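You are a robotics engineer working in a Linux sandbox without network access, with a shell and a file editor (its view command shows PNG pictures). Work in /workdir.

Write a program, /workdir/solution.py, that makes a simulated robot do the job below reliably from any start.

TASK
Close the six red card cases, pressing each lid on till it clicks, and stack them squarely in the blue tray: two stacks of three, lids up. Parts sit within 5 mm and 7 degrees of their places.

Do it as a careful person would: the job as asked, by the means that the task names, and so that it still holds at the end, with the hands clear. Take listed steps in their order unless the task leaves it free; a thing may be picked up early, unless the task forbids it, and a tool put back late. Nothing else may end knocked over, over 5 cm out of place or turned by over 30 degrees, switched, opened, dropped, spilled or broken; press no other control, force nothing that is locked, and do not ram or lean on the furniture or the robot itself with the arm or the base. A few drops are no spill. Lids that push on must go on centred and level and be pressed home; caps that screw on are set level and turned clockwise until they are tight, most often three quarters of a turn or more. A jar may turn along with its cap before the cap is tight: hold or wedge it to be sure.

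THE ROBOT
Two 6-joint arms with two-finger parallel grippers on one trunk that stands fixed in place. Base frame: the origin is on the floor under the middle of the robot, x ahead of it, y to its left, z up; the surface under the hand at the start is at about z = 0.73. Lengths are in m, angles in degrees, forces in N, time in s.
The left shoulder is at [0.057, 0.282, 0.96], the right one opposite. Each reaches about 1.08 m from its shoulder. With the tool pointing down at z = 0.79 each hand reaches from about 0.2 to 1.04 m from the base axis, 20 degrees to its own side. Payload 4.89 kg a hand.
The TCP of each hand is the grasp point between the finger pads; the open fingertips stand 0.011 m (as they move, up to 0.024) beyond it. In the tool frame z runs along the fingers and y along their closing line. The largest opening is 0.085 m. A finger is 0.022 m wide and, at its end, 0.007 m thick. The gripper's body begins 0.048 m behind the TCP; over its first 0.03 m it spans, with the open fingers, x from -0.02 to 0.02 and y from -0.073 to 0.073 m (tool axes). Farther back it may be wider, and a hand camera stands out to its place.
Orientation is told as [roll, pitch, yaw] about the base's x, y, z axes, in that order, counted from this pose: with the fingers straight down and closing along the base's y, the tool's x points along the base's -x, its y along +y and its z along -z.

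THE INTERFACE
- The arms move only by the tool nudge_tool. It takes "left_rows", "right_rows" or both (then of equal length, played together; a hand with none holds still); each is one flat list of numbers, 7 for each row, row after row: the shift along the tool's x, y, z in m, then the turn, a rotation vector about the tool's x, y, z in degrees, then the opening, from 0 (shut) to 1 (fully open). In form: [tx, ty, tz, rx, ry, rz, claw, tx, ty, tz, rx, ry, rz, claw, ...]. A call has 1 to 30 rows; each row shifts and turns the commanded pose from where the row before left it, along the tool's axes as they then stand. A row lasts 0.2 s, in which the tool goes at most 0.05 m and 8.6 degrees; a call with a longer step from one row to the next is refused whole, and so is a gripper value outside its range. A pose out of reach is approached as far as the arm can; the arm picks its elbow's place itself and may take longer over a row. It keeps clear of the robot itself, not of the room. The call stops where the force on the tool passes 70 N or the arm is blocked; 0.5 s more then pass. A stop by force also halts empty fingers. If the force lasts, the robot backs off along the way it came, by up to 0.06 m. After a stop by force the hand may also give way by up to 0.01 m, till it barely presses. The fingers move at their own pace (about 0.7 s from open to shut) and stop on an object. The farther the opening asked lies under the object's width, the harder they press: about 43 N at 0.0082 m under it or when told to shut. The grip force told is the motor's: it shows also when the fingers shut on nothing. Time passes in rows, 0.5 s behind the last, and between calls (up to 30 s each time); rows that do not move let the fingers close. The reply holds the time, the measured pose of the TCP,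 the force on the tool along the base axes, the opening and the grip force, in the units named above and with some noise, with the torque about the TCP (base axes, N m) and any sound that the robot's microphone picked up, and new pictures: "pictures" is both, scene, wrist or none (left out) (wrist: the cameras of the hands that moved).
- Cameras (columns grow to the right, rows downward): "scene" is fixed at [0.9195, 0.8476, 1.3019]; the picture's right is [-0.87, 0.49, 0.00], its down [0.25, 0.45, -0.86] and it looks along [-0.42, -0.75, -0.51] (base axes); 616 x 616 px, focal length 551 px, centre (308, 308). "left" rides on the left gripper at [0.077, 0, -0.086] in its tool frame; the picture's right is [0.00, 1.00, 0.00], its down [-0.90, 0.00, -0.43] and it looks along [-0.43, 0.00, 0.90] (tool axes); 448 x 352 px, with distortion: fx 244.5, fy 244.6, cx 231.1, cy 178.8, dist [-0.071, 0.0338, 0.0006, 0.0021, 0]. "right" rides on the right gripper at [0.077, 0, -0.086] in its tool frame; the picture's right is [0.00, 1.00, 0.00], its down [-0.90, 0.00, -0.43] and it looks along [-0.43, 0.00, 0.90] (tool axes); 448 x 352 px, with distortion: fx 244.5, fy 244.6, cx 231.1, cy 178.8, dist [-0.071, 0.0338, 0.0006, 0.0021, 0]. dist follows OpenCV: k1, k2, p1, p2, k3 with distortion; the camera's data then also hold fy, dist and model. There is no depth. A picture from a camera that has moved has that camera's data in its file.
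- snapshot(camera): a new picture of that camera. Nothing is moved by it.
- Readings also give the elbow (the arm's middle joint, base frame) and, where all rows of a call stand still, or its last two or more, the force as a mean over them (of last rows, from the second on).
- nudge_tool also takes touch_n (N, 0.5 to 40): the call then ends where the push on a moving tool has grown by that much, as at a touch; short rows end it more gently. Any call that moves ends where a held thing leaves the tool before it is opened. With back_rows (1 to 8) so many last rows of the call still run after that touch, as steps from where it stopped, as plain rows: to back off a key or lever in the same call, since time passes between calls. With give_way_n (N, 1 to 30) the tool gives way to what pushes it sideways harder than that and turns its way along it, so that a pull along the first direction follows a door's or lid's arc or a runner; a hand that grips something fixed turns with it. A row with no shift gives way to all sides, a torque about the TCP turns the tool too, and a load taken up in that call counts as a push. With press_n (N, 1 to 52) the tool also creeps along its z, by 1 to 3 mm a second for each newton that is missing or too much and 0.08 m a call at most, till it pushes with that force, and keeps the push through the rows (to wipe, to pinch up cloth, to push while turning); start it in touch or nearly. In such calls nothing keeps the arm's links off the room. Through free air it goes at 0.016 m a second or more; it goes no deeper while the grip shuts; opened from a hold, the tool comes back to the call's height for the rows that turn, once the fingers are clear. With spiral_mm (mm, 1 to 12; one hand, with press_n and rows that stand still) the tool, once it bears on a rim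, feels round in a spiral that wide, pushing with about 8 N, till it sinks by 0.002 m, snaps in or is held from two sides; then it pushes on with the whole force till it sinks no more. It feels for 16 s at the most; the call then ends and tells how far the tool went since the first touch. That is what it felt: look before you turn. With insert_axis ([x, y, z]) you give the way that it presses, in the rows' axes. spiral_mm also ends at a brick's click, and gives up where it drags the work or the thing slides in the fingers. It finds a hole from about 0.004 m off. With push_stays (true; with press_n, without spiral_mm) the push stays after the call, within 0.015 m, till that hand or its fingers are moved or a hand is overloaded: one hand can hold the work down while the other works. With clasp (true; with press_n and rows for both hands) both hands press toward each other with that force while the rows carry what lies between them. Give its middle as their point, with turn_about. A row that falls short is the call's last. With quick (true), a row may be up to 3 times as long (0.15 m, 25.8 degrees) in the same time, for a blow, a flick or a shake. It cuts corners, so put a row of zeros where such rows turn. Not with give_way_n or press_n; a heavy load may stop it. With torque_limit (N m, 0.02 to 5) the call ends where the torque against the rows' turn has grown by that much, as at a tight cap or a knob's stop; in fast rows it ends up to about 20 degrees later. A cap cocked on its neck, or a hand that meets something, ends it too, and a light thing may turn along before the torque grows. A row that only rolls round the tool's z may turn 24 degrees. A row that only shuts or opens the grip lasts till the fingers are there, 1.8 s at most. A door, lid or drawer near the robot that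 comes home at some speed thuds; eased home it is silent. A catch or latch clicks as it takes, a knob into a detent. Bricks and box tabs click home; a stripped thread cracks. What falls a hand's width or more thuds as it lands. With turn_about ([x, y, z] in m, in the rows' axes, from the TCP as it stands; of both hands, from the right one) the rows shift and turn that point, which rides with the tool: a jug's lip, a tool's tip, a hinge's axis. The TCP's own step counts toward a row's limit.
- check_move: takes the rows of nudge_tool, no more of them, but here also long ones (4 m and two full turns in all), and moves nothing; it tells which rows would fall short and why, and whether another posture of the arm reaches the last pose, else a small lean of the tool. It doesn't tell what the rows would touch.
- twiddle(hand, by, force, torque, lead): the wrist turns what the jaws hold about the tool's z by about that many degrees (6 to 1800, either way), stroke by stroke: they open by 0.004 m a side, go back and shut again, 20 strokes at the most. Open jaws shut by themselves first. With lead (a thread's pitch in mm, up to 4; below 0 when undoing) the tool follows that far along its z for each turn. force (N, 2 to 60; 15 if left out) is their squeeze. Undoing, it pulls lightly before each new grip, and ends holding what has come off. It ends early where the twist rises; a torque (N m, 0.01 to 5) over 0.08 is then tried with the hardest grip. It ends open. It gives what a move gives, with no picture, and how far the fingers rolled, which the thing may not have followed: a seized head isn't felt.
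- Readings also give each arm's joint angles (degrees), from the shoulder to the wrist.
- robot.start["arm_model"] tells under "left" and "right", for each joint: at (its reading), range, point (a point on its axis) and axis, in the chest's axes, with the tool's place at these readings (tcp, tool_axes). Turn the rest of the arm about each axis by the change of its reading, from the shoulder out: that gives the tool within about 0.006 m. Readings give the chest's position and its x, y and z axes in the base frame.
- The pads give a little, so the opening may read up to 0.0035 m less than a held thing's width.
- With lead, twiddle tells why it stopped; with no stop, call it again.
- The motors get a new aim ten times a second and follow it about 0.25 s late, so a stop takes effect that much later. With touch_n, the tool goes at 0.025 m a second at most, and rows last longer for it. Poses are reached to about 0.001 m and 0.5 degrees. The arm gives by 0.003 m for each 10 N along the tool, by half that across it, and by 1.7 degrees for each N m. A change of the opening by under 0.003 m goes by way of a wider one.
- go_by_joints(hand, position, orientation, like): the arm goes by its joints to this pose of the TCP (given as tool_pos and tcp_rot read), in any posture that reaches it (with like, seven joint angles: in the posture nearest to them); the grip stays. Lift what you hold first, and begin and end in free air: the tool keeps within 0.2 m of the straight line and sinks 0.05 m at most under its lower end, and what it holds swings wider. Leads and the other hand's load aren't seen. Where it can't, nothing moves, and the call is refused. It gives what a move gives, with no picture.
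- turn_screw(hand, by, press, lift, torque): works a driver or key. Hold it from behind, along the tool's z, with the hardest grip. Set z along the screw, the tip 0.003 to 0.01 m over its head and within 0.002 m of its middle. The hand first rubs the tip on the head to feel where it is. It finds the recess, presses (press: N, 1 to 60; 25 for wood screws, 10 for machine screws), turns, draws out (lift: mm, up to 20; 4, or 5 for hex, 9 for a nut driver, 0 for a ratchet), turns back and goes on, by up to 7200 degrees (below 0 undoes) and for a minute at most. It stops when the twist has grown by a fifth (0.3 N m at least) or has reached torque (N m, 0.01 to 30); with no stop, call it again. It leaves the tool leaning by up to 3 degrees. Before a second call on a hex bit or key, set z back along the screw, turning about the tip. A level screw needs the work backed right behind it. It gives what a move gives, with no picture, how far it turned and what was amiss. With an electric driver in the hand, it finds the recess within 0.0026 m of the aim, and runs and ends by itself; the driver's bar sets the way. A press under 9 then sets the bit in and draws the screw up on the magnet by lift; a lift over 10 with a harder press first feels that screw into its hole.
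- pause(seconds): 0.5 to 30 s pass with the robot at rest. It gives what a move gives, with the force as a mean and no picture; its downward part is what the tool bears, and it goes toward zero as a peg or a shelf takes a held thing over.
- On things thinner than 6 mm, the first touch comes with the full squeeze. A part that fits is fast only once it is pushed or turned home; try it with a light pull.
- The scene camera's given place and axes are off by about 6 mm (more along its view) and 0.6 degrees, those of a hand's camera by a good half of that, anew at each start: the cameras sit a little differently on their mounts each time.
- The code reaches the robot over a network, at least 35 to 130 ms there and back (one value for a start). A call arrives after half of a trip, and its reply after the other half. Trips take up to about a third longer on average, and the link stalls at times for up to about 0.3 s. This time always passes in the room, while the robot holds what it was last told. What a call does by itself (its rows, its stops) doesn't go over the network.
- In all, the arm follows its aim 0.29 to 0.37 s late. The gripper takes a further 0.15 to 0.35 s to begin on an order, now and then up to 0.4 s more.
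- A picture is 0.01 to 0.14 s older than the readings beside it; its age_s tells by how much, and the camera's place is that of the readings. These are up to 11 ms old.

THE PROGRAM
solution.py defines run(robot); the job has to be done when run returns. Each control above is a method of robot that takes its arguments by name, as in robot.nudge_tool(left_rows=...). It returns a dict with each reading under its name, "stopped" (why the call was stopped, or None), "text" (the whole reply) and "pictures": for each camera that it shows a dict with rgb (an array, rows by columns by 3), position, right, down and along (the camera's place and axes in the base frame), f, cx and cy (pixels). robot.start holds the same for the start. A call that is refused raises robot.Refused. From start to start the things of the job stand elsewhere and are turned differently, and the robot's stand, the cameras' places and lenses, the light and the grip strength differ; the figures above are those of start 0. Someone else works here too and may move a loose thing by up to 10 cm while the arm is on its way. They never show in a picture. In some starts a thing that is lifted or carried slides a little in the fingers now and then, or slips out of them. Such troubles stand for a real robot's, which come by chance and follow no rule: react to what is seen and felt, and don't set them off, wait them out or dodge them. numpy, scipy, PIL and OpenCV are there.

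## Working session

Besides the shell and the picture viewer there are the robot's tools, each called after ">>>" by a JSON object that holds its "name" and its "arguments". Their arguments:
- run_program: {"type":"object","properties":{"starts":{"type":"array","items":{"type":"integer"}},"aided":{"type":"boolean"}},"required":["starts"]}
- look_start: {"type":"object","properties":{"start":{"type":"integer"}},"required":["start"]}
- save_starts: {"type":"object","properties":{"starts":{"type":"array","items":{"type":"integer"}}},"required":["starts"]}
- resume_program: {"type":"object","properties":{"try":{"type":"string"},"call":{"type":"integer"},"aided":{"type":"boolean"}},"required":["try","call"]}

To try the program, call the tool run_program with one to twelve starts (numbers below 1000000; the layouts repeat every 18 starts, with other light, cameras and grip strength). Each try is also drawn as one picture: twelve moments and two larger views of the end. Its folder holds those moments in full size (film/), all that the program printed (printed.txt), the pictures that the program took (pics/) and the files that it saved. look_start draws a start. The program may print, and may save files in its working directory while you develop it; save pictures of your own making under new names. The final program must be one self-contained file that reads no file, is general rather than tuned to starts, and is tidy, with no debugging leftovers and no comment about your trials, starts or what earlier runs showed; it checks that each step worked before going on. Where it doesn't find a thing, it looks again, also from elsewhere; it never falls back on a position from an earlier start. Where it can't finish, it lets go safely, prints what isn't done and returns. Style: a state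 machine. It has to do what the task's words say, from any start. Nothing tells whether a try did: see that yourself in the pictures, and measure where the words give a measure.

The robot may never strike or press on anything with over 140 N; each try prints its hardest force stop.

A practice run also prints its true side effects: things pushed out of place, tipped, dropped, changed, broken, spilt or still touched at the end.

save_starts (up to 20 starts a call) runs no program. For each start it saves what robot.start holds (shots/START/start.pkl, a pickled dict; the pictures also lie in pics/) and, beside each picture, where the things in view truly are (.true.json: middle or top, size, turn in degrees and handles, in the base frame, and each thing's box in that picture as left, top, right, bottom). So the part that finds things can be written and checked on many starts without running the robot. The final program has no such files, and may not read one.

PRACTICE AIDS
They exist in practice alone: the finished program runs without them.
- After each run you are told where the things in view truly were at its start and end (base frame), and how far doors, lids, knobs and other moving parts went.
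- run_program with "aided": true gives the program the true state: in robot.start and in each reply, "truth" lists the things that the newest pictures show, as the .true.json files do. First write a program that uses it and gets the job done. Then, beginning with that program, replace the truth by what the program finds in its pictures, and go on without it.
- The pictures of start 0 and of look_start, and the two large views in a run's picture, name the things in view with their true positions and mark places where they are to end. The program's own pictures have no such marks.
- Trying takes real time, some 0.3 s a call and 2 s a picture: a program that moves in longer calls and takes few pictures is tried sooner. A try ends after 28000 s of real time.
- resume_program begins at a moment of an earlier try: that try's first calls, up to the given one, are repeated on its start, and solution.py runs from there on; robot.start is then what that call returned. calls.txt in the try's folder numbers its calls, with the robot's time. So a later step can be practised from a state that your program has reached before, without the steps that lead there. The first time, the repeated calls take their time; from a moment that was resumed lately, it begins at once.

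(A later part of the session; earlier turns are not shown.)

```bash
cd /workdir; ls; wc -l src/*.py; cat src/a_head.py src/b_geom.py src/c_arm.py src/d_things.py
```

```text
all.txt
dev
m0.png
m1.png
m2.png
pics
runs
shots
solution.py
src
start0
w.png
z.png
   17 src/a_head.py
   70 src/b_geom.py
  182 src/c_arm.py
  199 src/d_things.py
  422 src/e_vision.py
  345 src/f_plan.py
  577 src/g_job.py
 1812 total
"""Closes six card cases and stacks them in the tray, two stacks of three.

The job is a state machine (see Job).  Lengths are in m, angles in degrees.  A pose is a
4 x 4 matrix in the base frame.
"""
import copy
import itertools
import math
from collections import Counter
from contextlib import contextmanager
from dataclasses import dataclass, replace
from enum import Enum, auto

import cv2
import numpy as np
from scipy.optimize import linear_sum_assignment, linprog
from scipy.spatial.transform import Rotation
# ---------------------------------------------------------------------------- geometry

DOWN = np.diag([-1.0, 1.0, -1.0, 1.0])      # a tool that points straight down, yaw 0


def shift(x=0.0, y=0.0, z=0.0):
    pose = np.eye(4)
    pose[:3, 3] = x, y, z
    return pose


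def turn(axis, degrees):
    i, j = {"x": (1, 2), "y": (2, 0), "z": (0, 1)}[axis]
    c, s = math.cos(math.radians(degrees)), math.sin(math.radians(degrees))
    pose = np.eye(4)
    pose[i, i], pose[i, j], pose[j, i], pose[j, j] = c, -s, s, c
    return pose


def spin(vector):
    """The turn by a rotation vector given in radians."""
    pose = np.eye(4)
    pose[:3, :3] = cv2.Rodrigues(np.asarray(vector, float))[0]
    return pose


def inverse(pose):
    result = np.eye(4)
    result[:3, :3] = pose[:3, :3].T
    result[:3, 3] = -pose[:3, :3].T @ pose[:3, 3]
    return result


def apply(pose, points):
    return np.asarray(points, float) @ pose[:3, :3].T + pose[:3, 3]


def rotvec(pose):
    return Rotation.from_matrix(pose[:3, :3]).as_rotvec()


def raised(pose, height):
    return shift(z=height) @ pose


def flat_pose(x, y, z, yaw):
    return shift(x, y, z) @ turn("z", yaw)


def yaw_of(pose):
    return math.degrees(math.atan2(pose[1, 0], pose[0, 0]))


def tilt_of(pose):
    return math.degrees(math.acos(min(1.0, abs(pose[2, 2]))))


def wrap(angle, period=360.0):
    return (angle + period / 2) % period - period / 2


def apart(a, b):
    """The level distance between two poses."""
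    return math.hypot(a[0, 3] - b[0, 3], a[1, 3] - b[1, 3])


def cross(a, b):
    return np.array([a[1] * b[2] - a[2] * b[1], a[2] * b[0] - a[0] * b[2], a[0] * b[1] - a[1] * b[0]])


# -------------------------------------------------------------------------------- arms

ROW_SHIFT, ROW_TURN = 0.045, 8.3    # the longest row that is sent
MAX_OPENING = 0.085
MIN_ELBOW = 8.0                     # a straighter arm is out of reach
MIN_WRIST = 9.0                     # nearer to its stretched pose the wrist would whirl
LOWEST_WRIST = 0.85                 # any lower, the forearm would come near the table


class Arm:
    """One arm: its kinematics, the pose it was last sent to and its camera's true mount."""

    def __init__(self, name, start):
        model = start["arm_model"][name]
        point, axis = np.array(model["point"]), np.array(model["axis"])

        def in_plane(link):
            return np.linalg.norm(link - axis[1] * (link @ axis[1]))

        self.name = name
        self.side = 1 if name == "left" else -1
        self.root = point[0] + start["chest position"]
        self.upper, self.fore = in_plane(point[3] - point[1]), in_plane(point[4] - point[3])
        self.offset = abs((point[5] - point[0]) @ axis[1])
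        self.wrist = abs((point[6] - point[5]) @ axis[5])
        self.hand = abs((np.array(model["tcp"]) - point[5]) @ axis[6])
        self.low, self.high = (np.delete(model["range"], 2, axis=0) + [1.5, -1.5]).T
        self.low[2] = MIN_ELBOW
        self.low[4], self.high[4] = MIN_WRIST, 180.0 - MIN_WRIST
        self.mount = np.eye(4)
        self.drift = np.zeros(3)    # how far from its aim this hand tends to stack a case, in the tool's axes
        self.claw = 1.0
        self.read(start)
        self.aim = self.pose

    def read(self, reply):
        roll, pitch, yaw = reply[self.name + "_tcp_rot"]
        self.pose = (shift(*reply[self.name + "_tool_pos"])
                     @ turn("z", yaw) @ turn("y", pitch) @ turn("x", roll) @ DOWN)
        self.force = np.array(reply[self.name + "_force"])
        self.torque = np.array(reply[self.name + "_wrist_torque"])
        self.opening = reply[self.name + "_opening"]

    def joints(self, pose, margin=0.0):
        """The joint angles for a tool pose with the elbow up, or None if one is within margin of its end."""
        tool_x, tool_z = pose[:3, 0], pose[:3, 2]
        centre = pose[:3, 3] - self.hand * tool_z - self.root
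        radius = math.hypot(centre[0], centre[1])
        if radius < 2 * self.offset:
            return None
        heading = math.atan2(centre[1], centre[0]) + self.side * math.asin(self.offset / radius)
        ahead = np.array([math.cos(heading), math.sin(heading), 0.0])
        normal = np.array([-ahead[1], ahead[0], 0.0])
        link = cross(tool_z, normal)
        link /= max(math.sqrt(link @ link), 1e-9)
        end = centre - self.wrist * link
        out, up = end @ ahead, end[2]
        bend = (out ** 2 + up ** 2 - self.upper ** 2 - self.fore ** 2) / (2 * self.upper * self.fore)
        if abs(bend) > 1 or self.root[2] + min(up, centre[2]) < LOWEST_WRIST:
            return None
        elbow = math.acos(bend)
        shoulder = (math.atan2(out, up)
                    - math.atan2(self.fore * math.sin(elbow), self.upper + self.fore * bend))
        angles = np.degrees([
            -self.side * heading, shoulder, elbow,
            shoulder + elbow - math.atan2(-link[2], link @ ahead),
            math.acos(np.clip(-self.side * tool_z @ normal, -1, 1)),
            -self.side * math.atan2(cross(tool_x, link) @ tool_z, -link @ tool_x)])
        return angles if np.all((angles >= self.low + margin) & (angles <= self.high - margin)) else None

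    def reaches(self, pose, margin, elbow):
        """Whether the arm gets to the pose with its elbow bent by at least this much."""
        angles = self.joints(pose, margin)
        return angles is not None and angles[2] > elbow

    def forward(self, angles):
        base, shoulder, elbow, pitch, swing, roll = angles
        return (shift(*self.root) @ turn("z", -self.side * base) @ shift(y=-self.side * self.offset)
                @ turn("y", shoulder) @ shift(z=self.upper) @ turn("y", elbow) @ shift(z=self.fore)
                @ turn("y", -pitch) @ shift(x=self.wrist) @ turn("x", self.side * (swing - 90))
                @ DOWN @ turn("z", -self.side * roll) @ shift(z=self.hand))

    def follows(self, poses):
        """Whether the arm gets through these poses without a jump of a joint."""
        before = None
        for pose in poses:
            angles = self.joints(pose)
            if angles is None or (before is not None and np.abs(angles - before).max() > 45):
                return False
            before = angles
        return True

    def line(self, start, goal, step=ROW_SHIFT):
        """Poses, a row apart, from start to goal: straight if the arm can, else by its joints."""
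        change = goal @ inverse(start)
        way = goal[:3, 3] - start[:3, 3]
        twist = math.degrees(math.atan2(change[1, 0] - change[0, 1], change[0, 0] + change[1, 1]))
        lean = rotvec(turn("z", -twist) @ change)
        for yaw in (twist, twist - math.copysign(360, twist)):
            angle = math.hypot(yaw, math.degrees(np.linalg.norm(lean)))
            count = max(1, math.ceil(np.linalg.norm(way) / step), math.ceil(angle / ROW_TURN))
            poses = []
            for share in np.arange(1, count + 1) / count:
                pose = turn("z", yaw * share) @ spin(lean * share) @ start
                pose[:3, 3] = start[:3, 3] + way * share
                poses.append(pose)
            if count == 1 or self.follows(poses) or (start is self.aim and self.joints(start) is None):
                return poses
        return self.arc(start, goal)

    def arc(self, start, goal):
        first, last = self.joints(start), self.joints(goal)
        if first is None or last is None:
            return None
        count = math.ceil(np.abs(last - first).sum() / ROW_TURN
                          + np.linalg.norm(goal[:3, 3] - start[:3, 3]) / ROW_SHIFT)
        poses = [self.forward(first + (last - first) * i / count) for i in range(1, count)] + [goal]
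        lowest = min(start[2, 3], goal[2, 3])
        return [raised(pose, max(0.0, lowest - pose[2, 3])) for pose in poses]

    def route(self, *stops, step=ROW_SHIFT):
        """The poses from the present aim through the stops, or None if there is no way."""
        poses = []
        for start, goal in zip((self.aim,) + stops, stops):
            leg = self.line(start, goal, step)
            if leg is None:
                return None
            poses += leg
        return poses


class Robot:
    """Sends paths to the arms and keeps their readings."""

    def __init__(self, link):
        self.link = link
        self.arms = [Arm(name, link.start) for name in ("left", "right")]
        self.reply = link.start
        self.clicks = 0

    def other(self, arm):
        return self.arms[arm is self.arms[0]]

    def play(self, paths, rest=1, **options):
        """Plays {arm: poses} together, then some still rows.  True if nothing stopped it."""
        count = max(len(poses) for poses in paths.values()) + rest
        paths = {arm: poses + poses[-1:] * (count - len(poses)) for arm, poses in paths.items()}
        for first in range(0, count, 30):
            rows = {}
            for arm, poses in paths.items():
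                numbers = rows[arm.name + "_rows"] = []
                for pose in poses[first:first + 30]:
                    step = inverse(arm.aim) @ pose
                    numbers += [*step[:3, 3], *np.degrees(rotvec(step)), arm.claw]
                    arm.aim = pose
            rows = {key: [round(float(v), 7) for v in numbers] for key, numbers in rows.items()}
            self.reply = self.link.nudge_tool(**rows, **options)
            self.clicks += sum(line.startswith("heard") and "snap" in line
                               for line in self.reply["text"].splitlines())
            for arm in self.arms:
                arm.read(self.reply)
            for arm in paths:
                self.track(arm)
            if self.reply["stopped"]:
                return False
        return True

    def track(self, arm):
        """Draws the remembered aim toward the measured pose, so that errors do not add up."""
        error = inverse(arm.aim) @ arm.pose
        if self.reply["stopped"]:
            arm.aim = arm.pose
        elif np.linalg.norm(arm.force) < 2.5:
            gain = 1.0 if np.linalg.norm(error[:3, 3]) > 0.003 else 0.75
            arm.aim = arm.aim @ shift(*error[:3, 3] * gain) @ spin(rotvec(error) * gain ** 2)

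    def touched(self):
        return "as much as was asked" in (self.reply["stopped"] or "")

    def lost(self, arm):
        stopped = self.reply["stopped"] or ""
        return f"{arm.name} hand" in stopped and "left the tool" in stopped

# ------------------------------------------------------------------------------ things

TABLE_Z, BOARD_Z = 0.730, 0.742
BOARD_HALF = np.array([0.44, 0.17])
POCKETS = (-0.058, 0.058)           # along the tray
POCKET_FLOOR = 0.0057
HALF = np.array([0.0625, 0.040])    # half the length and width of a base, a lid or a case
HEIGHT, CASE_HEIGHT = 0.022, 0.025
LID_ON = CASE_HEIGHT - HEIGHT       # a closed lid's underside above its base's
DIVIDER = 0.0375                    # from a base's middle to the wall across it
CASES, STACK_HEIGHT = 6, 3
SLACK = 0.0034                      # how far from its place a part may be seen


@dataclass(frozen=True, eq=False)
class Kind:
    """A sort of thing.  Its outline is a pile of rectangles, each given as (inset, height).

    A pile that begins above 0 tells that the thing's foot does not show."""
    name: str
    colour: str
    half: np.ndarray
    profile: tuple

    @property
    def height(self):
        return self.profile[-1][1]


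BASE = Kind("base", "red", HALF, ((0.0, 0.0), (0.0, 0.002), (0.0032, HEIGHT)))
LID = Kind("lid", "red", HALF, ((0.0003, 0.0), (0.0003, 0.0185), (0.0036, HEIGHT)))
UPTURNED = Kind("upturned lid", "red", HALF, ((0.0036, 0.0), (0.0005, 0.0035), (0.0006, HEIGHT)))
CASE = Kind("case", "red", HALF, ((0.0, 0.0), (0.0003, 0.0215), (0.0036, CASE_HEIGHT)))
STACKED = Kind("stacked case", "red", HALF, CASE.profile[1:])
TRAY = Kind("tray", "blue", np.array([0.106, 0.0705]), ((0.0003, 0.0), (0.0003, 0.014)))
RAIL = Kind("rail", "wood", np.array([BOARD_HALF[0], 0.004]), ((0.0, 0.02), (0.0, 0.024)))
BOARD = Kind("board", "grey", BOARD_HALF, ((0.0, 0.0), (0.0, BOARD_Z - TABLE_Z)))


def lattice(xs, ys, zs):
    return np.array(list(itertools.product(xs, ys, zs)))


@dataclass(eq=False)
class Thing:
    """The pose is that of the middle of the underside, with x along the length and z up."""
    kind: Kind
    pose: np.ndarray

    def corners(self):
        x, y = self.kind.half
        return apply(self.pose, lattice((-x, x), (-y, y), (0, self.kind.height)))

    def face(self):
        """Points all over the thing's top."""
        x, y = self.kind.half - 0.004
        return apply(self.pose, lattice(np.linspace(-x, x, 13), np.linspace(-y, y, 9), [self.kind.height]))

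    def top_at(self, points):
        """The height of the thing's top at each point's place, and the table's beside it."""
        local, up = apply(inverse(self.pose), points), self.pose[2, :3]
        rise = (self.kind.height - local[:, 2]) / up[2]
        over = np.all(np.abs(local[:, :2] + rise[:, None] * up[:2]) < self.kind.half, axis=1)
        return np.where(over, points[:, 2] + rise, TABLE_Z)

    def overlaps(self, other):
        return np.any(self.top_at(other.face()) > TABLE_Z)

    def lies_on(self, other):
        face = other.face()
        return np.any(self.top_at(face) > face[:, 2] + 0.001) and self.pose[2, 3] > other.pose[2, 3]

    def sits_at(self, pose, slack=SLACK):
        return (apart(self.pose, pose) < slack and abs(self.pose[2, 3] - pose[2, 3]) < 0.005
                and abs(wrap(yaw_of(self.pose) - yaw_of(pose), 180)) < 3.5 and tilt_of(self.pose) < 2.5)

    @property
    def lies_flat(self):
        return bool(tilt_of(self.pose) < 0.5 and abs(self.pose[2, 3] - BOARD_Z) < 0.002)


class World:
    """Where everything is believed to be."""

    def __init__(self, tray, rail):
        if apply(inverse(rail.pose), tray.pose[:3, 3])[1] > 0:
            rail.pose = rail.pose @ turn("z", 180)      # its y points away from the board
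        self.tray, self.rail = tray, rail
        self.parts = []         # those that are loose
        self.stacks = ([], [])
        self.fallen = []        # parts that slipped out of a hand, as they were last held
        self.closed = 0

    @property
    def board(self):
        return self.rail.pose @ shift(y=RAIL.half[1] - BOARD_HALF[1])

    @property
    def stacked(self):
        return self.stacks[0] + self.stacks[1]

    def of(self, *kinds):
        return [part for part in self.parts if part.kind in kinds]

    @contextmanager
    def lacking(self, part):
        """The world as it would be with this part taken away."""
        parts, self.parts = self.parts, [other for other in self.parts if other is not part]
        yield
        self.parts = parts

    def place(self, pocket, level):
        """Where the case at this level of this pocket's stack belongs: over the pocket, giving a little to the case below."""
        place = self.tray.pose @ flat_pose(POCKETS[pocket], 0, POCKET_FLOOR + level * CASE_HEIGHT, 90)
        if level:
            place[:2, 3] = (2 * place[:2, 3] + self.stacks[pocket][level - 1].pose[:2, 3]) / 3
        return place

    def sort_stacks(self):
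        """Counts just those cases as stacked that sit at their places."""
        for pocket, stack in enumerate(self.stacks):
            if stack and not stack[-1].sits_at(self.place(pocket, len(stack) - 1)):
                self.parts.append(Thing(CASE, stack.pop().pose))
            for case in sorted(self.of(CASE), key=lambda case: case.pose[2, 3]):
                if len(stack) < STACK_HEIGHT and case.sits_at(self.place(pocket, len(stack))):
                    self.parts.remove(case)
                    stack.append(Thing(STACKED, case.pose))

    def follow(self, moved, before):
        """Moves the tray and the stacks along with the one of them that was seen to have moved."""
        change = moved.pose @ inverse(before)
        for thing in (self.tray, *self.stacked):
            if thing is not moved:
                thing.pose = change @ thing.pose

    def base_under(self, lid):
        """The base that a lid has sunk onto without a click, if any."""
        return next((base for base in self.of(BASE) if lid.sits_at(raised(base.pose, LID_ON + 0.002))), None)

    def centre_bases(self):
        """A base that a lid lies on low and level is inside that lid, wherever it was last seen."""
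        for base, lid in itertools.product(self.of(BASE), self.of(LID)):
            if (apart(base.pose, lid.pose) < 0.03 and tilt_of(lid.pose) < 3
                    and lid.pose[2, 3] < base.pose[2, 3] + 0.011):
                base.pose = flat_pose(*lid.pose[:2, 3], base.pose[2, 3], yaw_of(lid.pose))
                lid.pose = raised(base.pose, LID_ON + 0.002)

    def join(self, lid, base):
        self.parts.remove(lid)
        base.kind = CASE
        self.closed += 1

    def covered(self, thing, but=None):
        return any(part.lies_on(thing) for part in self.parts if part not in (thing, but))

    def overhang(self, points):
        """How far each point is outside the board."""
        return np.max(np.abs(apply(inverse(self.board), points)[..., :2]) - BOARD_HALF, axis=-1)

    @property
    def furniture(self):
        return [Thing(BOARD, raised(self.board, -BOARD.height)), self.rail, self.tray, *self.stacked]

    def rest(self, part, under=(), lean=(0, 0)):
        """The pose in which a part comes to rest where it is, its weight at lean from its middle."""
        flat = flat_pose(*part.pose[:2, 3], 0, yaw_of(part.pose))
        foot = lattice(np.linspace(-HALF[0], HALF[0], 41), np.linspace(-HALF[1], HALF[1], 27), [1.0])
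        if part.kind is LID:
            foot = foot[np.any(np.abs(foot[:, :2]) > HALF - 0.001, axis=1)]     # it stands on its rim
        heights = np.max([thing.top_at(apply(flat, foot)) for thing in (*self.furniture, *under)], axis=0)
        along, across, height = linprog([*lean, 1], A_ub=-foot, b_ub=-heights, bounds=(None, None)).x
        return flat @ shift(z=height) @ spin(np.arctan([across, -along, 0]))

    def blocked(self, points, margin, but=None):
        """For each point, whether it is in or under something."""
        result = points[..., 2] < TABLE_Z + margin
        for thing in (*self.furniture, *self.parts):
            if thing is not but:
                local = apply(inverse(thing.pose), points)
                result |= ((np.abs(local[..., 0]) < thing.kind.half[0] + margin)
                           & (np.abs(local[..., 1]) < thing.kind.half[1] + margin)
                           & (local[..., 2] < thing.kind.height + margin))
        return result

    def free_spots(self, but=None):
        """Poses on the board where a part would lie with room for the fingers beside it."""
        board = self.board
        spots = np.array([board @ flat_pose(*spot[:2], 0, spot[2]) for spot in lattice(
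            np.arange(-0.38, 0.39, 0.02), np.arange(-0.12, 0.111, 0.0115 * 2), (0, 45, 90, 135))])
        room = lattice(np.linspace(-0.072, 0.072, 9), np.linspace(-0.05, 0.05, 7), [0.01])
        points = np.einsum("sij,pj->spi", spots[:, :3, :3], room) + spots[:, None, :3, 3]
        return spots[~self.blocked(points, 0.002, but).any(axis=1) & (self.overhang(points).max(axis=1) < 0.012)]

    def perches(self):
        """Poses in which a part would lie across another one."""
        foot = lattice(np.linspace(-HALF[0], HALF[0], 9), np.linspace(-HALF[1], HALF[1], 7), [0.003])
        perches = [part.pose @ flat_pose(0, 0, part.kind.height, 90) for part in self.parts if part.lies_flat]
        return [perch for perch in perches if not self.blocked(apply(perch, foot), 0.002).any()]
```

```bash
cd /workdir; cat src/e_vision.py
```

```text
# ------------------------------------------------------------------------------ vision

# Where the open fingers and the gripper's body may be in a hand camera's picture.
GRIPPER = np.array([(0, 352), (0, 290), (70, 258), (110, 206), (168, 206), (168, 268), (140, 334),
                    (325, 334), (300, 268), (300, 206), (356, 206), (400, 262), (448, 280), (448, 352)])
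GRIPPER_BODY = 330                  # the first row of the picture in which it may be
SIDES = tuple(itertools.product((0, 1), (-1, 1)))      # of a rectangle: the axis it crosses, and where
SIDE_POINTS = 40
PADS = shift(z=0.014)               # the point of a held part about which it swings
DARK = 24                           # no colour can be told in a pixel darker than this
GOOD_MATCH = 0.55


def balanced(rgb):
    """The picture without its colour cast, judged by what is nearly grey in it."""
    pixels = rgb[::4, ::4].reshape(-1, 3)
    red, green, blue = pixels.T
    grey = pixels[(np.abs(1.955 * green - red - blue) < 0.09 * green) & (np.abs(red - blue) < 0.38 * green)
                  & (green > 60) & (pixels.max(axis=1) < 235)]
    if len(grey) < 100:
        return rgb
    return np.float32(rgb / np.median(grey / grey.mean(axis=1, keepdims=True), axis=0))


class Picture:
    """A hand camera's picture, rid of its distortion and split into the colours that matter."""

    def __init__(self, shot, arm):
        self.arm = arm
        self.lens = np.array([[shot["f"], 0, shot["cx"] - 0.5],
                              [0, shot.get("fy", shot["f"]), shot["cy"] - 0.5], [0, 0, 1]])
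        u, _, v = np.linalg.svd(np.column_stack([shot["right"], shot["down"], shot["along"]]))
        self.given = shift(*shot["position"])
        self.given[:3, :3] = u @ v
        rgb = cv2.undistort(np.asarray(shot["rgb"], np.float32), self.lens, np.asarray(shot.get("dist", [0.0] * 5)))
        self.clear = np.zeros(rgb.shape[:2], np.float32)
        self.clear[3:-3, 3:-3] = 1
        cv2.fillPoly(self.clear, [GRIPPER], 0)
        self.rgb = balanced(cv2.GaussianBlur(rgb, (0, 0), 0.6))
        self.glare = np.float32(rgb[..., 0] > 245)
        red, green, blue = cv2.split(self.rgb)
        redness = red - green - 2.5 * np.maximum(green - blue - 2, 0)
        self.mask = {"red": np.float32(redness > 8 + 0.02 * red),
                     "blue": np.float32((blue - red > 6 + 0.14 * blue) & (blue > green)),
                     "wood": np.float32((red - blue > 6 + 0.14 * red) & (red > green)
                                        & (green - blue > 0.4 * (red - blue)))}
        self.redness = np.where(filled(self.mask["red"]), 1, (self.glare - 1) * (self.rgb.max(axis=2) > DARK))

    @property
    def pose(self):
        return self.given @ self.arm.mount

    def project(self, points):
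        local = apply(inverse(self.pose), points) @ self.lens.T
        return local[..., :2] / np.maximum(local[..., 2:], 1e-3)

    @staticmethod
    def sample(layer, pixels):
        flat = np.float32(pixels).reshape(-1, pixels.shape[-2], 2)
        values = cv2.remap(layer, flat, None, cv2.INTER_LINEAR)
        return values.reshape(pixels.shape[:-1] + layer.shape[2:])

    def without(self, things, margin=2):
        """The picture with what these things cover, and margin pixels more, marked as saying nothing."""
        covered = np.zeros(self.clear.shape, np.uint8)
        for thing in things:
            if apply(inverse(self.pose), thing.corners())[:, 2].min() > 0.01:
                cv2.fillConvexPoly(covered, cv2.convexHull(np.int32(self.project(thing.corners()))), 1)
        picture = copy.copy(self)
        picture.clear = self.clear * (1 - (cv2.dilate if margin > 0 else cv2.erode)(covered, None, iterations=abs(margin)))
        return picture

    def outline(self, thing):
        """Points on the thing's silhouette, in its own frame, the way it runs there, and their sides."""
        eye = apply(inverse(thing.pose), self.pose[:3, 3])
        inset, height = np.array(thing.kind.profile).T
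        points, runs, sides = [], [], []
        for index, (axis, sign) in enumerate(SIDES):
            out = thing.kind.half[axis] - inset
            if height[0] > 0 and sign * eye[axis] > out[0]:
                continue
            edge = np.argmax((out - sign * eye[axis]) / np.maximum(eye[2] - height, 1e-3))
            reach = max(thing.kind.half[1 - axis] - 0.009, 0.001)
            side = np.zeros((SIDE_POINTS, 3))
            side[:, axis], side[:, 2] = sign * out[edge], height[edge]
            side[:, 1 - axis] = np.linspace(-reach, reach, SIDE_POINTS)
            points.append(side)
            runs.append(np.tile(np.eye(3)[1 - axis] * sign * (1 - 2 * axis), (SIDE_POINTS, 1)))
            sides += [index] * SIDE_POINTS
        return np.vstack(points), np.vstack(runs), np.array(sides)

    def edges(self, thing, reach):
        """Looks for the thing's silhouette within reach of where its pose puts it."""
        points, runs, sides = self.outline(thing)
        pixels = self.project(apply(thing.pose, points))
        along = self.project(apply(thing.pose, points + 0.001 * runs)) - pixels
        normals = along[:, ::-1] * [-1, 1] / np.maximum(np.linalg.norm(along, axis=1), 1e-9)[:, None]
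        scale = self.lens[0, 0] / np.linalg.norm(thing.pose[:3, 3] - self.pose[:3, 3])
        count = int(2 * max(2.5, reach * scale))

        def across(layer, steps):
            return self.sample(layer, pixels[:, None] + steps[..., None] * normals[:, None])

        # The nearest border of the thing's colour ...
        steps = np.arange(-count - 2, count + 6) / 2
        inside = across(self.mask[thing.kind.colour], steps[None]) > 0.5
        border = inside[:, :-7] & inside[:, 2:-5] & ~inside[:, 3:-4] & ~inside[:, 7:]
        nearness = border / (1 + np.abs(steps[2:-5] - 0.5))
        bordered = border.any(axis=1)
        # ... and the steepest change of colour beside it.
        steps = steps[2 + nearness.argmax(axis=1), None] + np.arange(-7, 6) / 2
        colours = across(self.rgb, steps)
        colours = 3 * colours - 2 * colours.mean(axis=2, keepdims=True)
        contrast = np.linalg.norm(colours - colours[:, -1:], axis=2)
        drop = contrast[:, :-2] - contrast[:, 2:]
        before, middle, after = drop[:, :-2], drop[:, 1:-1], drop[:, 2:]
        peaks = middle * ((middle >= before) & (middle >= after)) * np.exp(-(np.arange(-4, 5) / 3.5) ** 2)
        best = np.arange(len(points)), peaks.argmax(axis=1)
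        bend = np.minimum((before - 2 * middle + after)[best], -1e-6)
        offset = steps[:, 2:-2][best] + (before - after)[best] / bend / 4
        # A bright fringe beyond the border is a gleaming edge, whose place cannot be told.
        light = across(self.rgb[..., 0], offset[:, None] + [-1.5, 0.75, 1.5, 2.25, 3, 4.5, 6])
        around = np.maximum(light[:, 0], light[:, 4:].min(axis=1))
        gleam = bordered & (light[:, 1:4].max(axis=1) > 1.08 * around + 4) & (thing.kind.colour == "red")
        shaded = ~bordered & (across(self.rgb, np.array([[-2.5]])).max(axis=(1, 2)) < DARK)
        visible = (across(self.clear, steps[:, [0, -1]]).min(axis=1) > 0.9) & ~shaded
        found = bordered & (peaks[best] > 2) & visible & ~gleam
        places = np.sum(pixels * normals, axis=1) + offset
        return Edges(self, thing, points[found], normals[found], places[found], sides[found],
                     np.bincount(sides[visible], minlength=len(SIDES)),
                     np.bincount(sides[visible & gleam], minlength=len(SIDES)), scale)


@dataclass
class Edges:
    """Silhouette points found in one picture: each fixes one pixel coordinate along its normal."""
    picture: Picture
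    thing: Thing
    points: np.ndarray
    normals: np.ndarray
    places: np.ndarray
    sides: np.ndarray
    visible: np.ndarray     # for each side, how many points were in view
    gleaming: np.ndarray    # and how many of these were passed over
    scale: float            # pixels per m

    def misfit(self):
        """The misses in pixels, and how they change with the thing's pose and the camera's mount."""
        relative = inverse(self.picture.pose) @ self.thing.pose
        local = apply(relative, self.points)
        pixels = self.picture.project(apply(self.thing.pose, self.points))
        across = self.normals * np.diag(self.picture.lens)[:2] / local[:, 2:]
        slope = np.column_stack([across, -np.sum(across * local[:, :2], axis=1) / local[:, 2]])
        own = slope @ relative[:3, :3]
        return (np.sum(pixels * self.normals, axis=1) - self.places,
                np.hstack([own, np.cross(self.points, own)]), -np.hstack([slope, np.cross(local, slope)]))


def spread(level, vertical, tilt, yaw):
    """How far a pose may be off, as the six standard deviations of its shift and turn."""
    return np.array([level, level, vertical, *np.radians([tilt, tilt, yaw])])


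def on_the_level(level, yaw):
    """The spread of a thing that keeps its height and tilt."""
    return spread(level, 0.0001, 0.02, yaw)


def difference(pose, prior):
    error = inverse(prior) @ pose
    return np.concatenate([error[:3, 3], rotvec(error)])


def changed(pose, step):
    return pose @ shift(*step[:3]) @ spin(step[3:])


def corrected(pose, seen, doubt):
    """The pose moved to the one seen: by half of a change within its doubt, and not where that is 0."""
    change = difference(seen, pose)
    return changed(pose, (change - np.clip(change / 2, -doubt, doubt)) * (doubt > 0))


def fit(things, pictures, spreads, reaches, arms=()):
    """Moves the things (and the arms' camera mounts) till their silhouettes match the pictures."""
    if not things:
        return
    priors = [thing.pose for thing in things] + [np.eye(4)] * len(arms)
    weights = np.concatenate(list(spreads) + [spread(0.003, 0.004, 0.4, 0.4)] * len(arms)) ** -2.0
    slot = {owner: np.arange(6) + 6 * i for i, owner in enumerate([*things, *arms])}
    for reach in reaches:
        found = [picture.edges(thing, reach) for thing in things for picture in pictures]
        found = [edges for edges in found if len(edges.points) >= 8]
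        for softness in (reach * 500 + 0.5, reach * 200 + 0.5, 0.7):
            poses = [thing.pose for thing in things] + [arm.mount for arm in arms]
            matrix = np.diag(weights)
            vector = weights * np.concatenate([difference(*pair) for pair in zip(poses, priors)])
            for edges in found:
                miss, slopes, by_mount = edges.misfit()
                index = slot[edges.thing]
                if edges.picture.arm in arms:
                    slopes, index = np.hstack([slopes, by_mount]), np.concatenate([index, slot[edges.picture.arm]])
                weighted = slopes.T / (1 + (miss / softness) ** 2) / 2.0 ** 2
                matrix[np.ix_(index, index)] += weighted @ slopes
                vector[index] += weighted @ miss
            steps = -np.linalg.solve(matrix, vector)
            for thing in things:
                thing.pose = changed(thing.pose, steps[slot[thing]])
            for arm in arms:
                arm.mount = changed(arm.mount, steps[slot[arm]])


def tally(thing, pictures, slack):
    """For each side of the thing, the silhouette points that match and those that are in view."""
    hits, visible = np.zeros((2, len(SIDES)))
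    for picture in pictures:
        edges = picture.edges(thing, max(slack, 0.003))
        near = np.abs(edges.misfit()[0]) < max(1.3, slack * edges.scale)
        hits += np.bincount(edges.sides[near], minlength=len(SIDES)) + edges.gleaming
        visible += edges.visible
    return hits, visible


def match(thing, pictures, slack=0.001):
    """The share of the thing's visible silhouette that the pictures bear out."""
    hits, visible = tally(thing, pictures, slack)
    return hits.sum() / max(SIDE_POINTS, visible.sum())


def support(thing, pictures):
    """How many more points of the thing's silhouette the pictures bear out than they speak against."""
    hits, visible = tally(thing, pictures, 0.001)
    return 2 * hits.sum() - visible.sum()


def belied(thing, pictures):
    """Whether the thing's ends, or its sides, are in view but not where its pose puts them."""
    hits, visible = (counts.reshape(2, 2).sum(axis=1) + 12 for counts in tally(thing, pictures, 0.005))
    return np.any(hits < 0.55 * visible)


def lay(part, pictures, world, under=()):
    """Fits a loose part as it rests on what is under it.  Near an edge it may lie flat or be tipped over it."""
    options = []
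    for lean in ((0, 0), (-0.007, 0), (0.007, 0), (0, -0.007), (0, 0.007)):
        start = world.rest(part, under, lean)
        if not any(np.allclose(start, other, atol=0.01) for other, _ in options):
            option = Thing(part.kind, start)
            for reach in (0.008, 0.005, 0.003):
                fit([option], pictures, [on_the_level(0.008, 6)], [reach])
                option.pose = world.rest(option, under, lean)
            options.append((start, option))
    best = max((option for _, option in options), key=lambda option: match(option, pictures) + 0.05 * option.lies_flat)
    part.pose, score = best.pose, match(best, pictures)
    if score < 0.75:
        fit([best], pictures, [spread(0.01, 0.006, 5, 6)], (0.008, 0.005, 0.003))
        if match(best, pictures) > score + 0.15:
            part.pose = best.pose


def openness(part, pictures):
    """How much darker the part's inner walls look than its floor: about 0 for one with a top."""
    shades, weights = [0.0], [1e-6]
    for picture, (axis, sign) in itertools.product(pictures, SIDES):
        eye = apply(inverse(part.pose), picture.pose[:3, 3])
        wall = sign * (HALF[axis] - 0.004)
        slope = sign * (wall - eye[axis]) / (eye[2] - HEIGHT)
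        if not 0.1 < slope < 1.3:
            continue
        points = np.zeros((2, 12, 3))
        points[..., 1 - axis] = np.linspace(-0.023, 0.023, 12)
        points[..., axis] = [[wall], [wall - sign * 0.0055]]
        points[..., 2] = [[0.012], [0.002]]
        pixels = picture.project(apply(part.pose, points))
        visible = picture.sample(picture.clear, pixels).min(axis=0) > 0.9
        light = np.log(picture.sample(picture.rgb, pixels).mean(axis=2) + 3)
        if visible.sum() > 5:
            shades.append(np.median((light[1] - light[0])[visible]))
            weights.append(min(slope, 0.6) ** 2 / (eye @ eye))
    return np.average(shades, weights=weights)


def division(part, pictures, place):
    """How sharp a line a wall across an open part would draw on its floor at this place."""
    lines, weights = [0.0], [1e-6]
    for picture in pictures:
        eye = apply(inverse(part.pose), picture.pose[:3, 3])
        pixel = np.linalg.norm(eye) / picture.lens[0, 0]
        inner = HALF - 0.0065 - 2 * pixel
        near, far, top = (rim + (rim - eye[:2]) * HEIGHT / (eye[2] - HEIGHT) for rim in (-inner, inner, place))
        low, high = np.maximum(-inner, near), np.minimum(inner, far)    # the floor that is in view
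        margin = 0.003 + 3 * pixel
        xs = np.arange(max(low[0], min(place, top[0]) - margin), min(high[0], max(place, top[0]) + margin), pixel / 2)
        if high[1] - low[1] < 0.02 or len(xs) < 9 or not any(xs[4] < x < xs[-4] for x in (place, top[0])):
            continue
        floor = lattice(xs, np.linspace(low[1], high[1], 15), [0.001]).reshape(-1, 15, 3)
        pixels = picture.project(apply(part.pose, floor))
        visible = picture.sample(picture.clear, pixels).min(axis=0) > 0.9
        if visible.sum() > 7:
            light = np.log(picture.sample(picture.rgb, pixels).mean(axis=2) + 8)[:, visible]
            lines.append(np.abs(np.median(light[:-8] - 2 * light[4:-4] + light[8:], axis=1)).max())
            weights.append(pixel ** -2)
    return np.average(lines, weights=weights)


def classify(part, pictures):
    """A base has a wall across it; an upturned lid is open but has none."""
    if openness(part, pictures) < 0.36:
        return LID
    return BASE if max(division(part, pictures, place) for place in (-DIVIDER, DIVIDER)) > 0.16 else UPTURNED


def find_rectangles(pictures, kind, centre, limit, least, level=BOARD_Z, alone=0.3):
    """Lays the pictures on a level and picks out up to limit rectangles of this kind's colour.

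    It counts with the weight alone that a rectangle has other colours around it."""
    cell = 0.004
    xs, ys = (np.arange(-0.6, 0.6, cell) + middle for middle in centre)
    grid = np.dstack([*np.meshgrid(xs, ys), np.full((len(ys), len(xs)), level + kind.height * 0.6)])
    colour, seen = np.zeros(grid.shape[:2]), np.zeros(grid.shape[:2])
    for picture in pictures:
        pixels = picture.project(grid)
        sight = grid - picture.pose[:3, 3]
        weight = picture.sample(picture.clear, pixels) * (sight[..., 2] ** 2 / np.sum(sight ** 2, axis=2)) ** 2
        mask = filled(picture.mask[kind.colour])
        hidden = np.maximum(picture.glare, picture.mask["red"]) * (1 - mask)
        weight *= 1 - picture.sample(hidden, pixels)
        colour += weight * picture.sample(mask, pixels)
        seen += weight
    evidence = np.float32(np.clip((3 * colour - 1.3 * seen) / (seen + 0.02), -1, 1))
    cells = int(np.linalg.norm(kind.half + 0.012) / cell)
    dx, dy = np.meshgrid(*[np.arange(-cells, cells + 1) * cell] * 2)
    yaws = np.arange(0, 180, 0.32 / kind.half[0])
    scores = np.zeros((len(yaws), *evidence.shape), np.float32)
    for score, yaw in zip(scores, np.radians(yaws)):
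        beyond = np.maximum(np.abs(dx * np.cos(yaw) + dy * np.sin(yaw)) - kind.half[0],
                            np.abs(dy * np.cos(yaw) - dx * np.sin(yaw)) - kind.half[1])
        inside, ring = beyond < 0, (beyond > 0.003) & (beyond < 0.012)
        stencil = np.float32((1 - alone) * inside / inside.sum() - alone * ring / ring.sum())
        score[:] = cv2.filter2D(evidence, -1, stencil, borderType=cv2.BORDER_CONSTANT)
    things = []
    while len(things) < limit and scores.max() > least:
        which, row, column = np.unravel_index(scores.argmax(), scores.shape)
        things.append(Thing(kind, flat_pose(xs[column], ys[row], level, yaws[which])))
        local = np.abs(apply(inverse(things[-1].pose), grid)[..., :2])
        scores[:, np.all(local < kind.half + 0.6 * kind.half[1], axis=2)] = -1
    return things


def find_one(pictures, kind, centre):
    """The tray or the rail, or None if the pictures do not show it."""
    candidates = find_rectangles(pictures, kind, centre, 3, 0.3)
    for thing in candidates:
        fit([thing], pictures, [on_the_level(0.02, 6)], (0.015, 0.008, 0.005))
    return next((thing for thing in candidates if match(thing, pictures, 0.004) > 0.4), None)


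def gain(part, pictures):
    """How many more red pixels than others the part would cover."""
    return sum(np.sum(picture.redness * (picture.clear - picture.without([part], 0).clear)) for picture in pictures)


def refit(parts, pictures):
    """Fits each part on the level by those of its edges that the others leave free."""
    for part in parts:
        views = [picture.without([other for other in parts if other is not part]) for picture in pictures]
        fit([part], views, [on_the_level(0.005, 3)], (0.012, 0.006, 0.003))


def find_topmost(pictures, world, parts, hints):
    """The part that best explains the red that the others leave over.  It may lie on any of them."""
    remains = [picture.without(parts) for picture in pictures]
    rims = [picture.without(parts, margin=-5) for picture in pictures]
    hints = [hint for hint in hints if not any(apart(hint.pose, part.pose) < 0.01 and not hint.lies_on(part) for part in parts)]
    for level in {BOARD_Z, BOARD_Z + HEIGHT, *(round(case.pose[2, 3] + CASE_HEIGHT, 2) for case in world.stacked)}:
        hints += find_rectangles(remains, LID, world.board[:2, 3], 2, 0.05, level, alone=0)
    starts = [hint.pose for hint in hints] + [world.rest(Thing(LID, hint.pose), parts) for hint in hints]
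    starts = sorted(starts, key=lambda start: -gain(Thing(LID, start), remains))[:8]
    closed = [raised(part.pose, 0.005) for part in parts if part.kind is BASE and classify(part, pictures) is LID]
    options = []
    for start, views in itertools.product(starts + closed, (remains, rims)):
        option = Thing(LID, start)
        fit([option], views, [spread(0.01, 0.008, 8, 8)], (0.015, 0.01, 0.006, 0.003))
        if match(option, views) > 0.35 and (gain(option, remains) > 1500 or any(
                apart(option.pose, pose) < 0.01 for pose in closed)):
            options.append(option)
    if not options:
        return None
    best = max(options, key=lambda option: gain(option, remains) + support(option, rims))
    resting = Thing(LID, best.pose)
    lay(resting, remains, world, parts)
    return resting if gain(resting, remains) > gain(best, remains) - 300 else best


def is_red(part, pictures):
    """Whether the part, or something that lies on it, may still be where it was."""
    red = seen = 1e-6
    for picture in pictures:
        pixels = picture.project(part.face()[None])
        weights = picture.sample(picture.clear, pixels)
        red += np.sum(weights * (picture.sample(picture.redness, pixels) >= 0))
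        seen += np.sum(weights)
    return red > 0.8 * seen


def find_in_hand(part, picture, others):
    """A held part as the hand's camera sees it, or None.  It may have slid or swung between the pads."""
    picture = picture.without(others)
    cv2.fillPoly(picture.clear, [GRIPPER], 1)
    picture.clear[GRIPPER_BODY:] = 0
    options = [Thing(part.kind, part.pose @ PADS @ turn("y", swing) @ inverse(PADS)) for swing in (0, -10, 10)]
    for option in options:
        fit([option], [picture], [np.array([0.006, 0.001, 0.005, 0.003, 0.1, 0.004])], (0.012, 0.006, 0.003, 0.002))
    best = max(options, key=lambda option: support(option, [picture]) + 8 * (option is options[0]))
    return best if match(best, [picture]) > 0.4 else None


def filled(mask):
    """The mask with the holes that glare leaves in it closed."""
    contours, _ = cv2.findContours(np.uint8(mask), cv2.RETR_EXTERNAL, cv2.CHAIN_APPROX_SIMPLE)
    return cv2.drawContours(mask.copy(), contours, -1, 1, cv2.FILLED)
```

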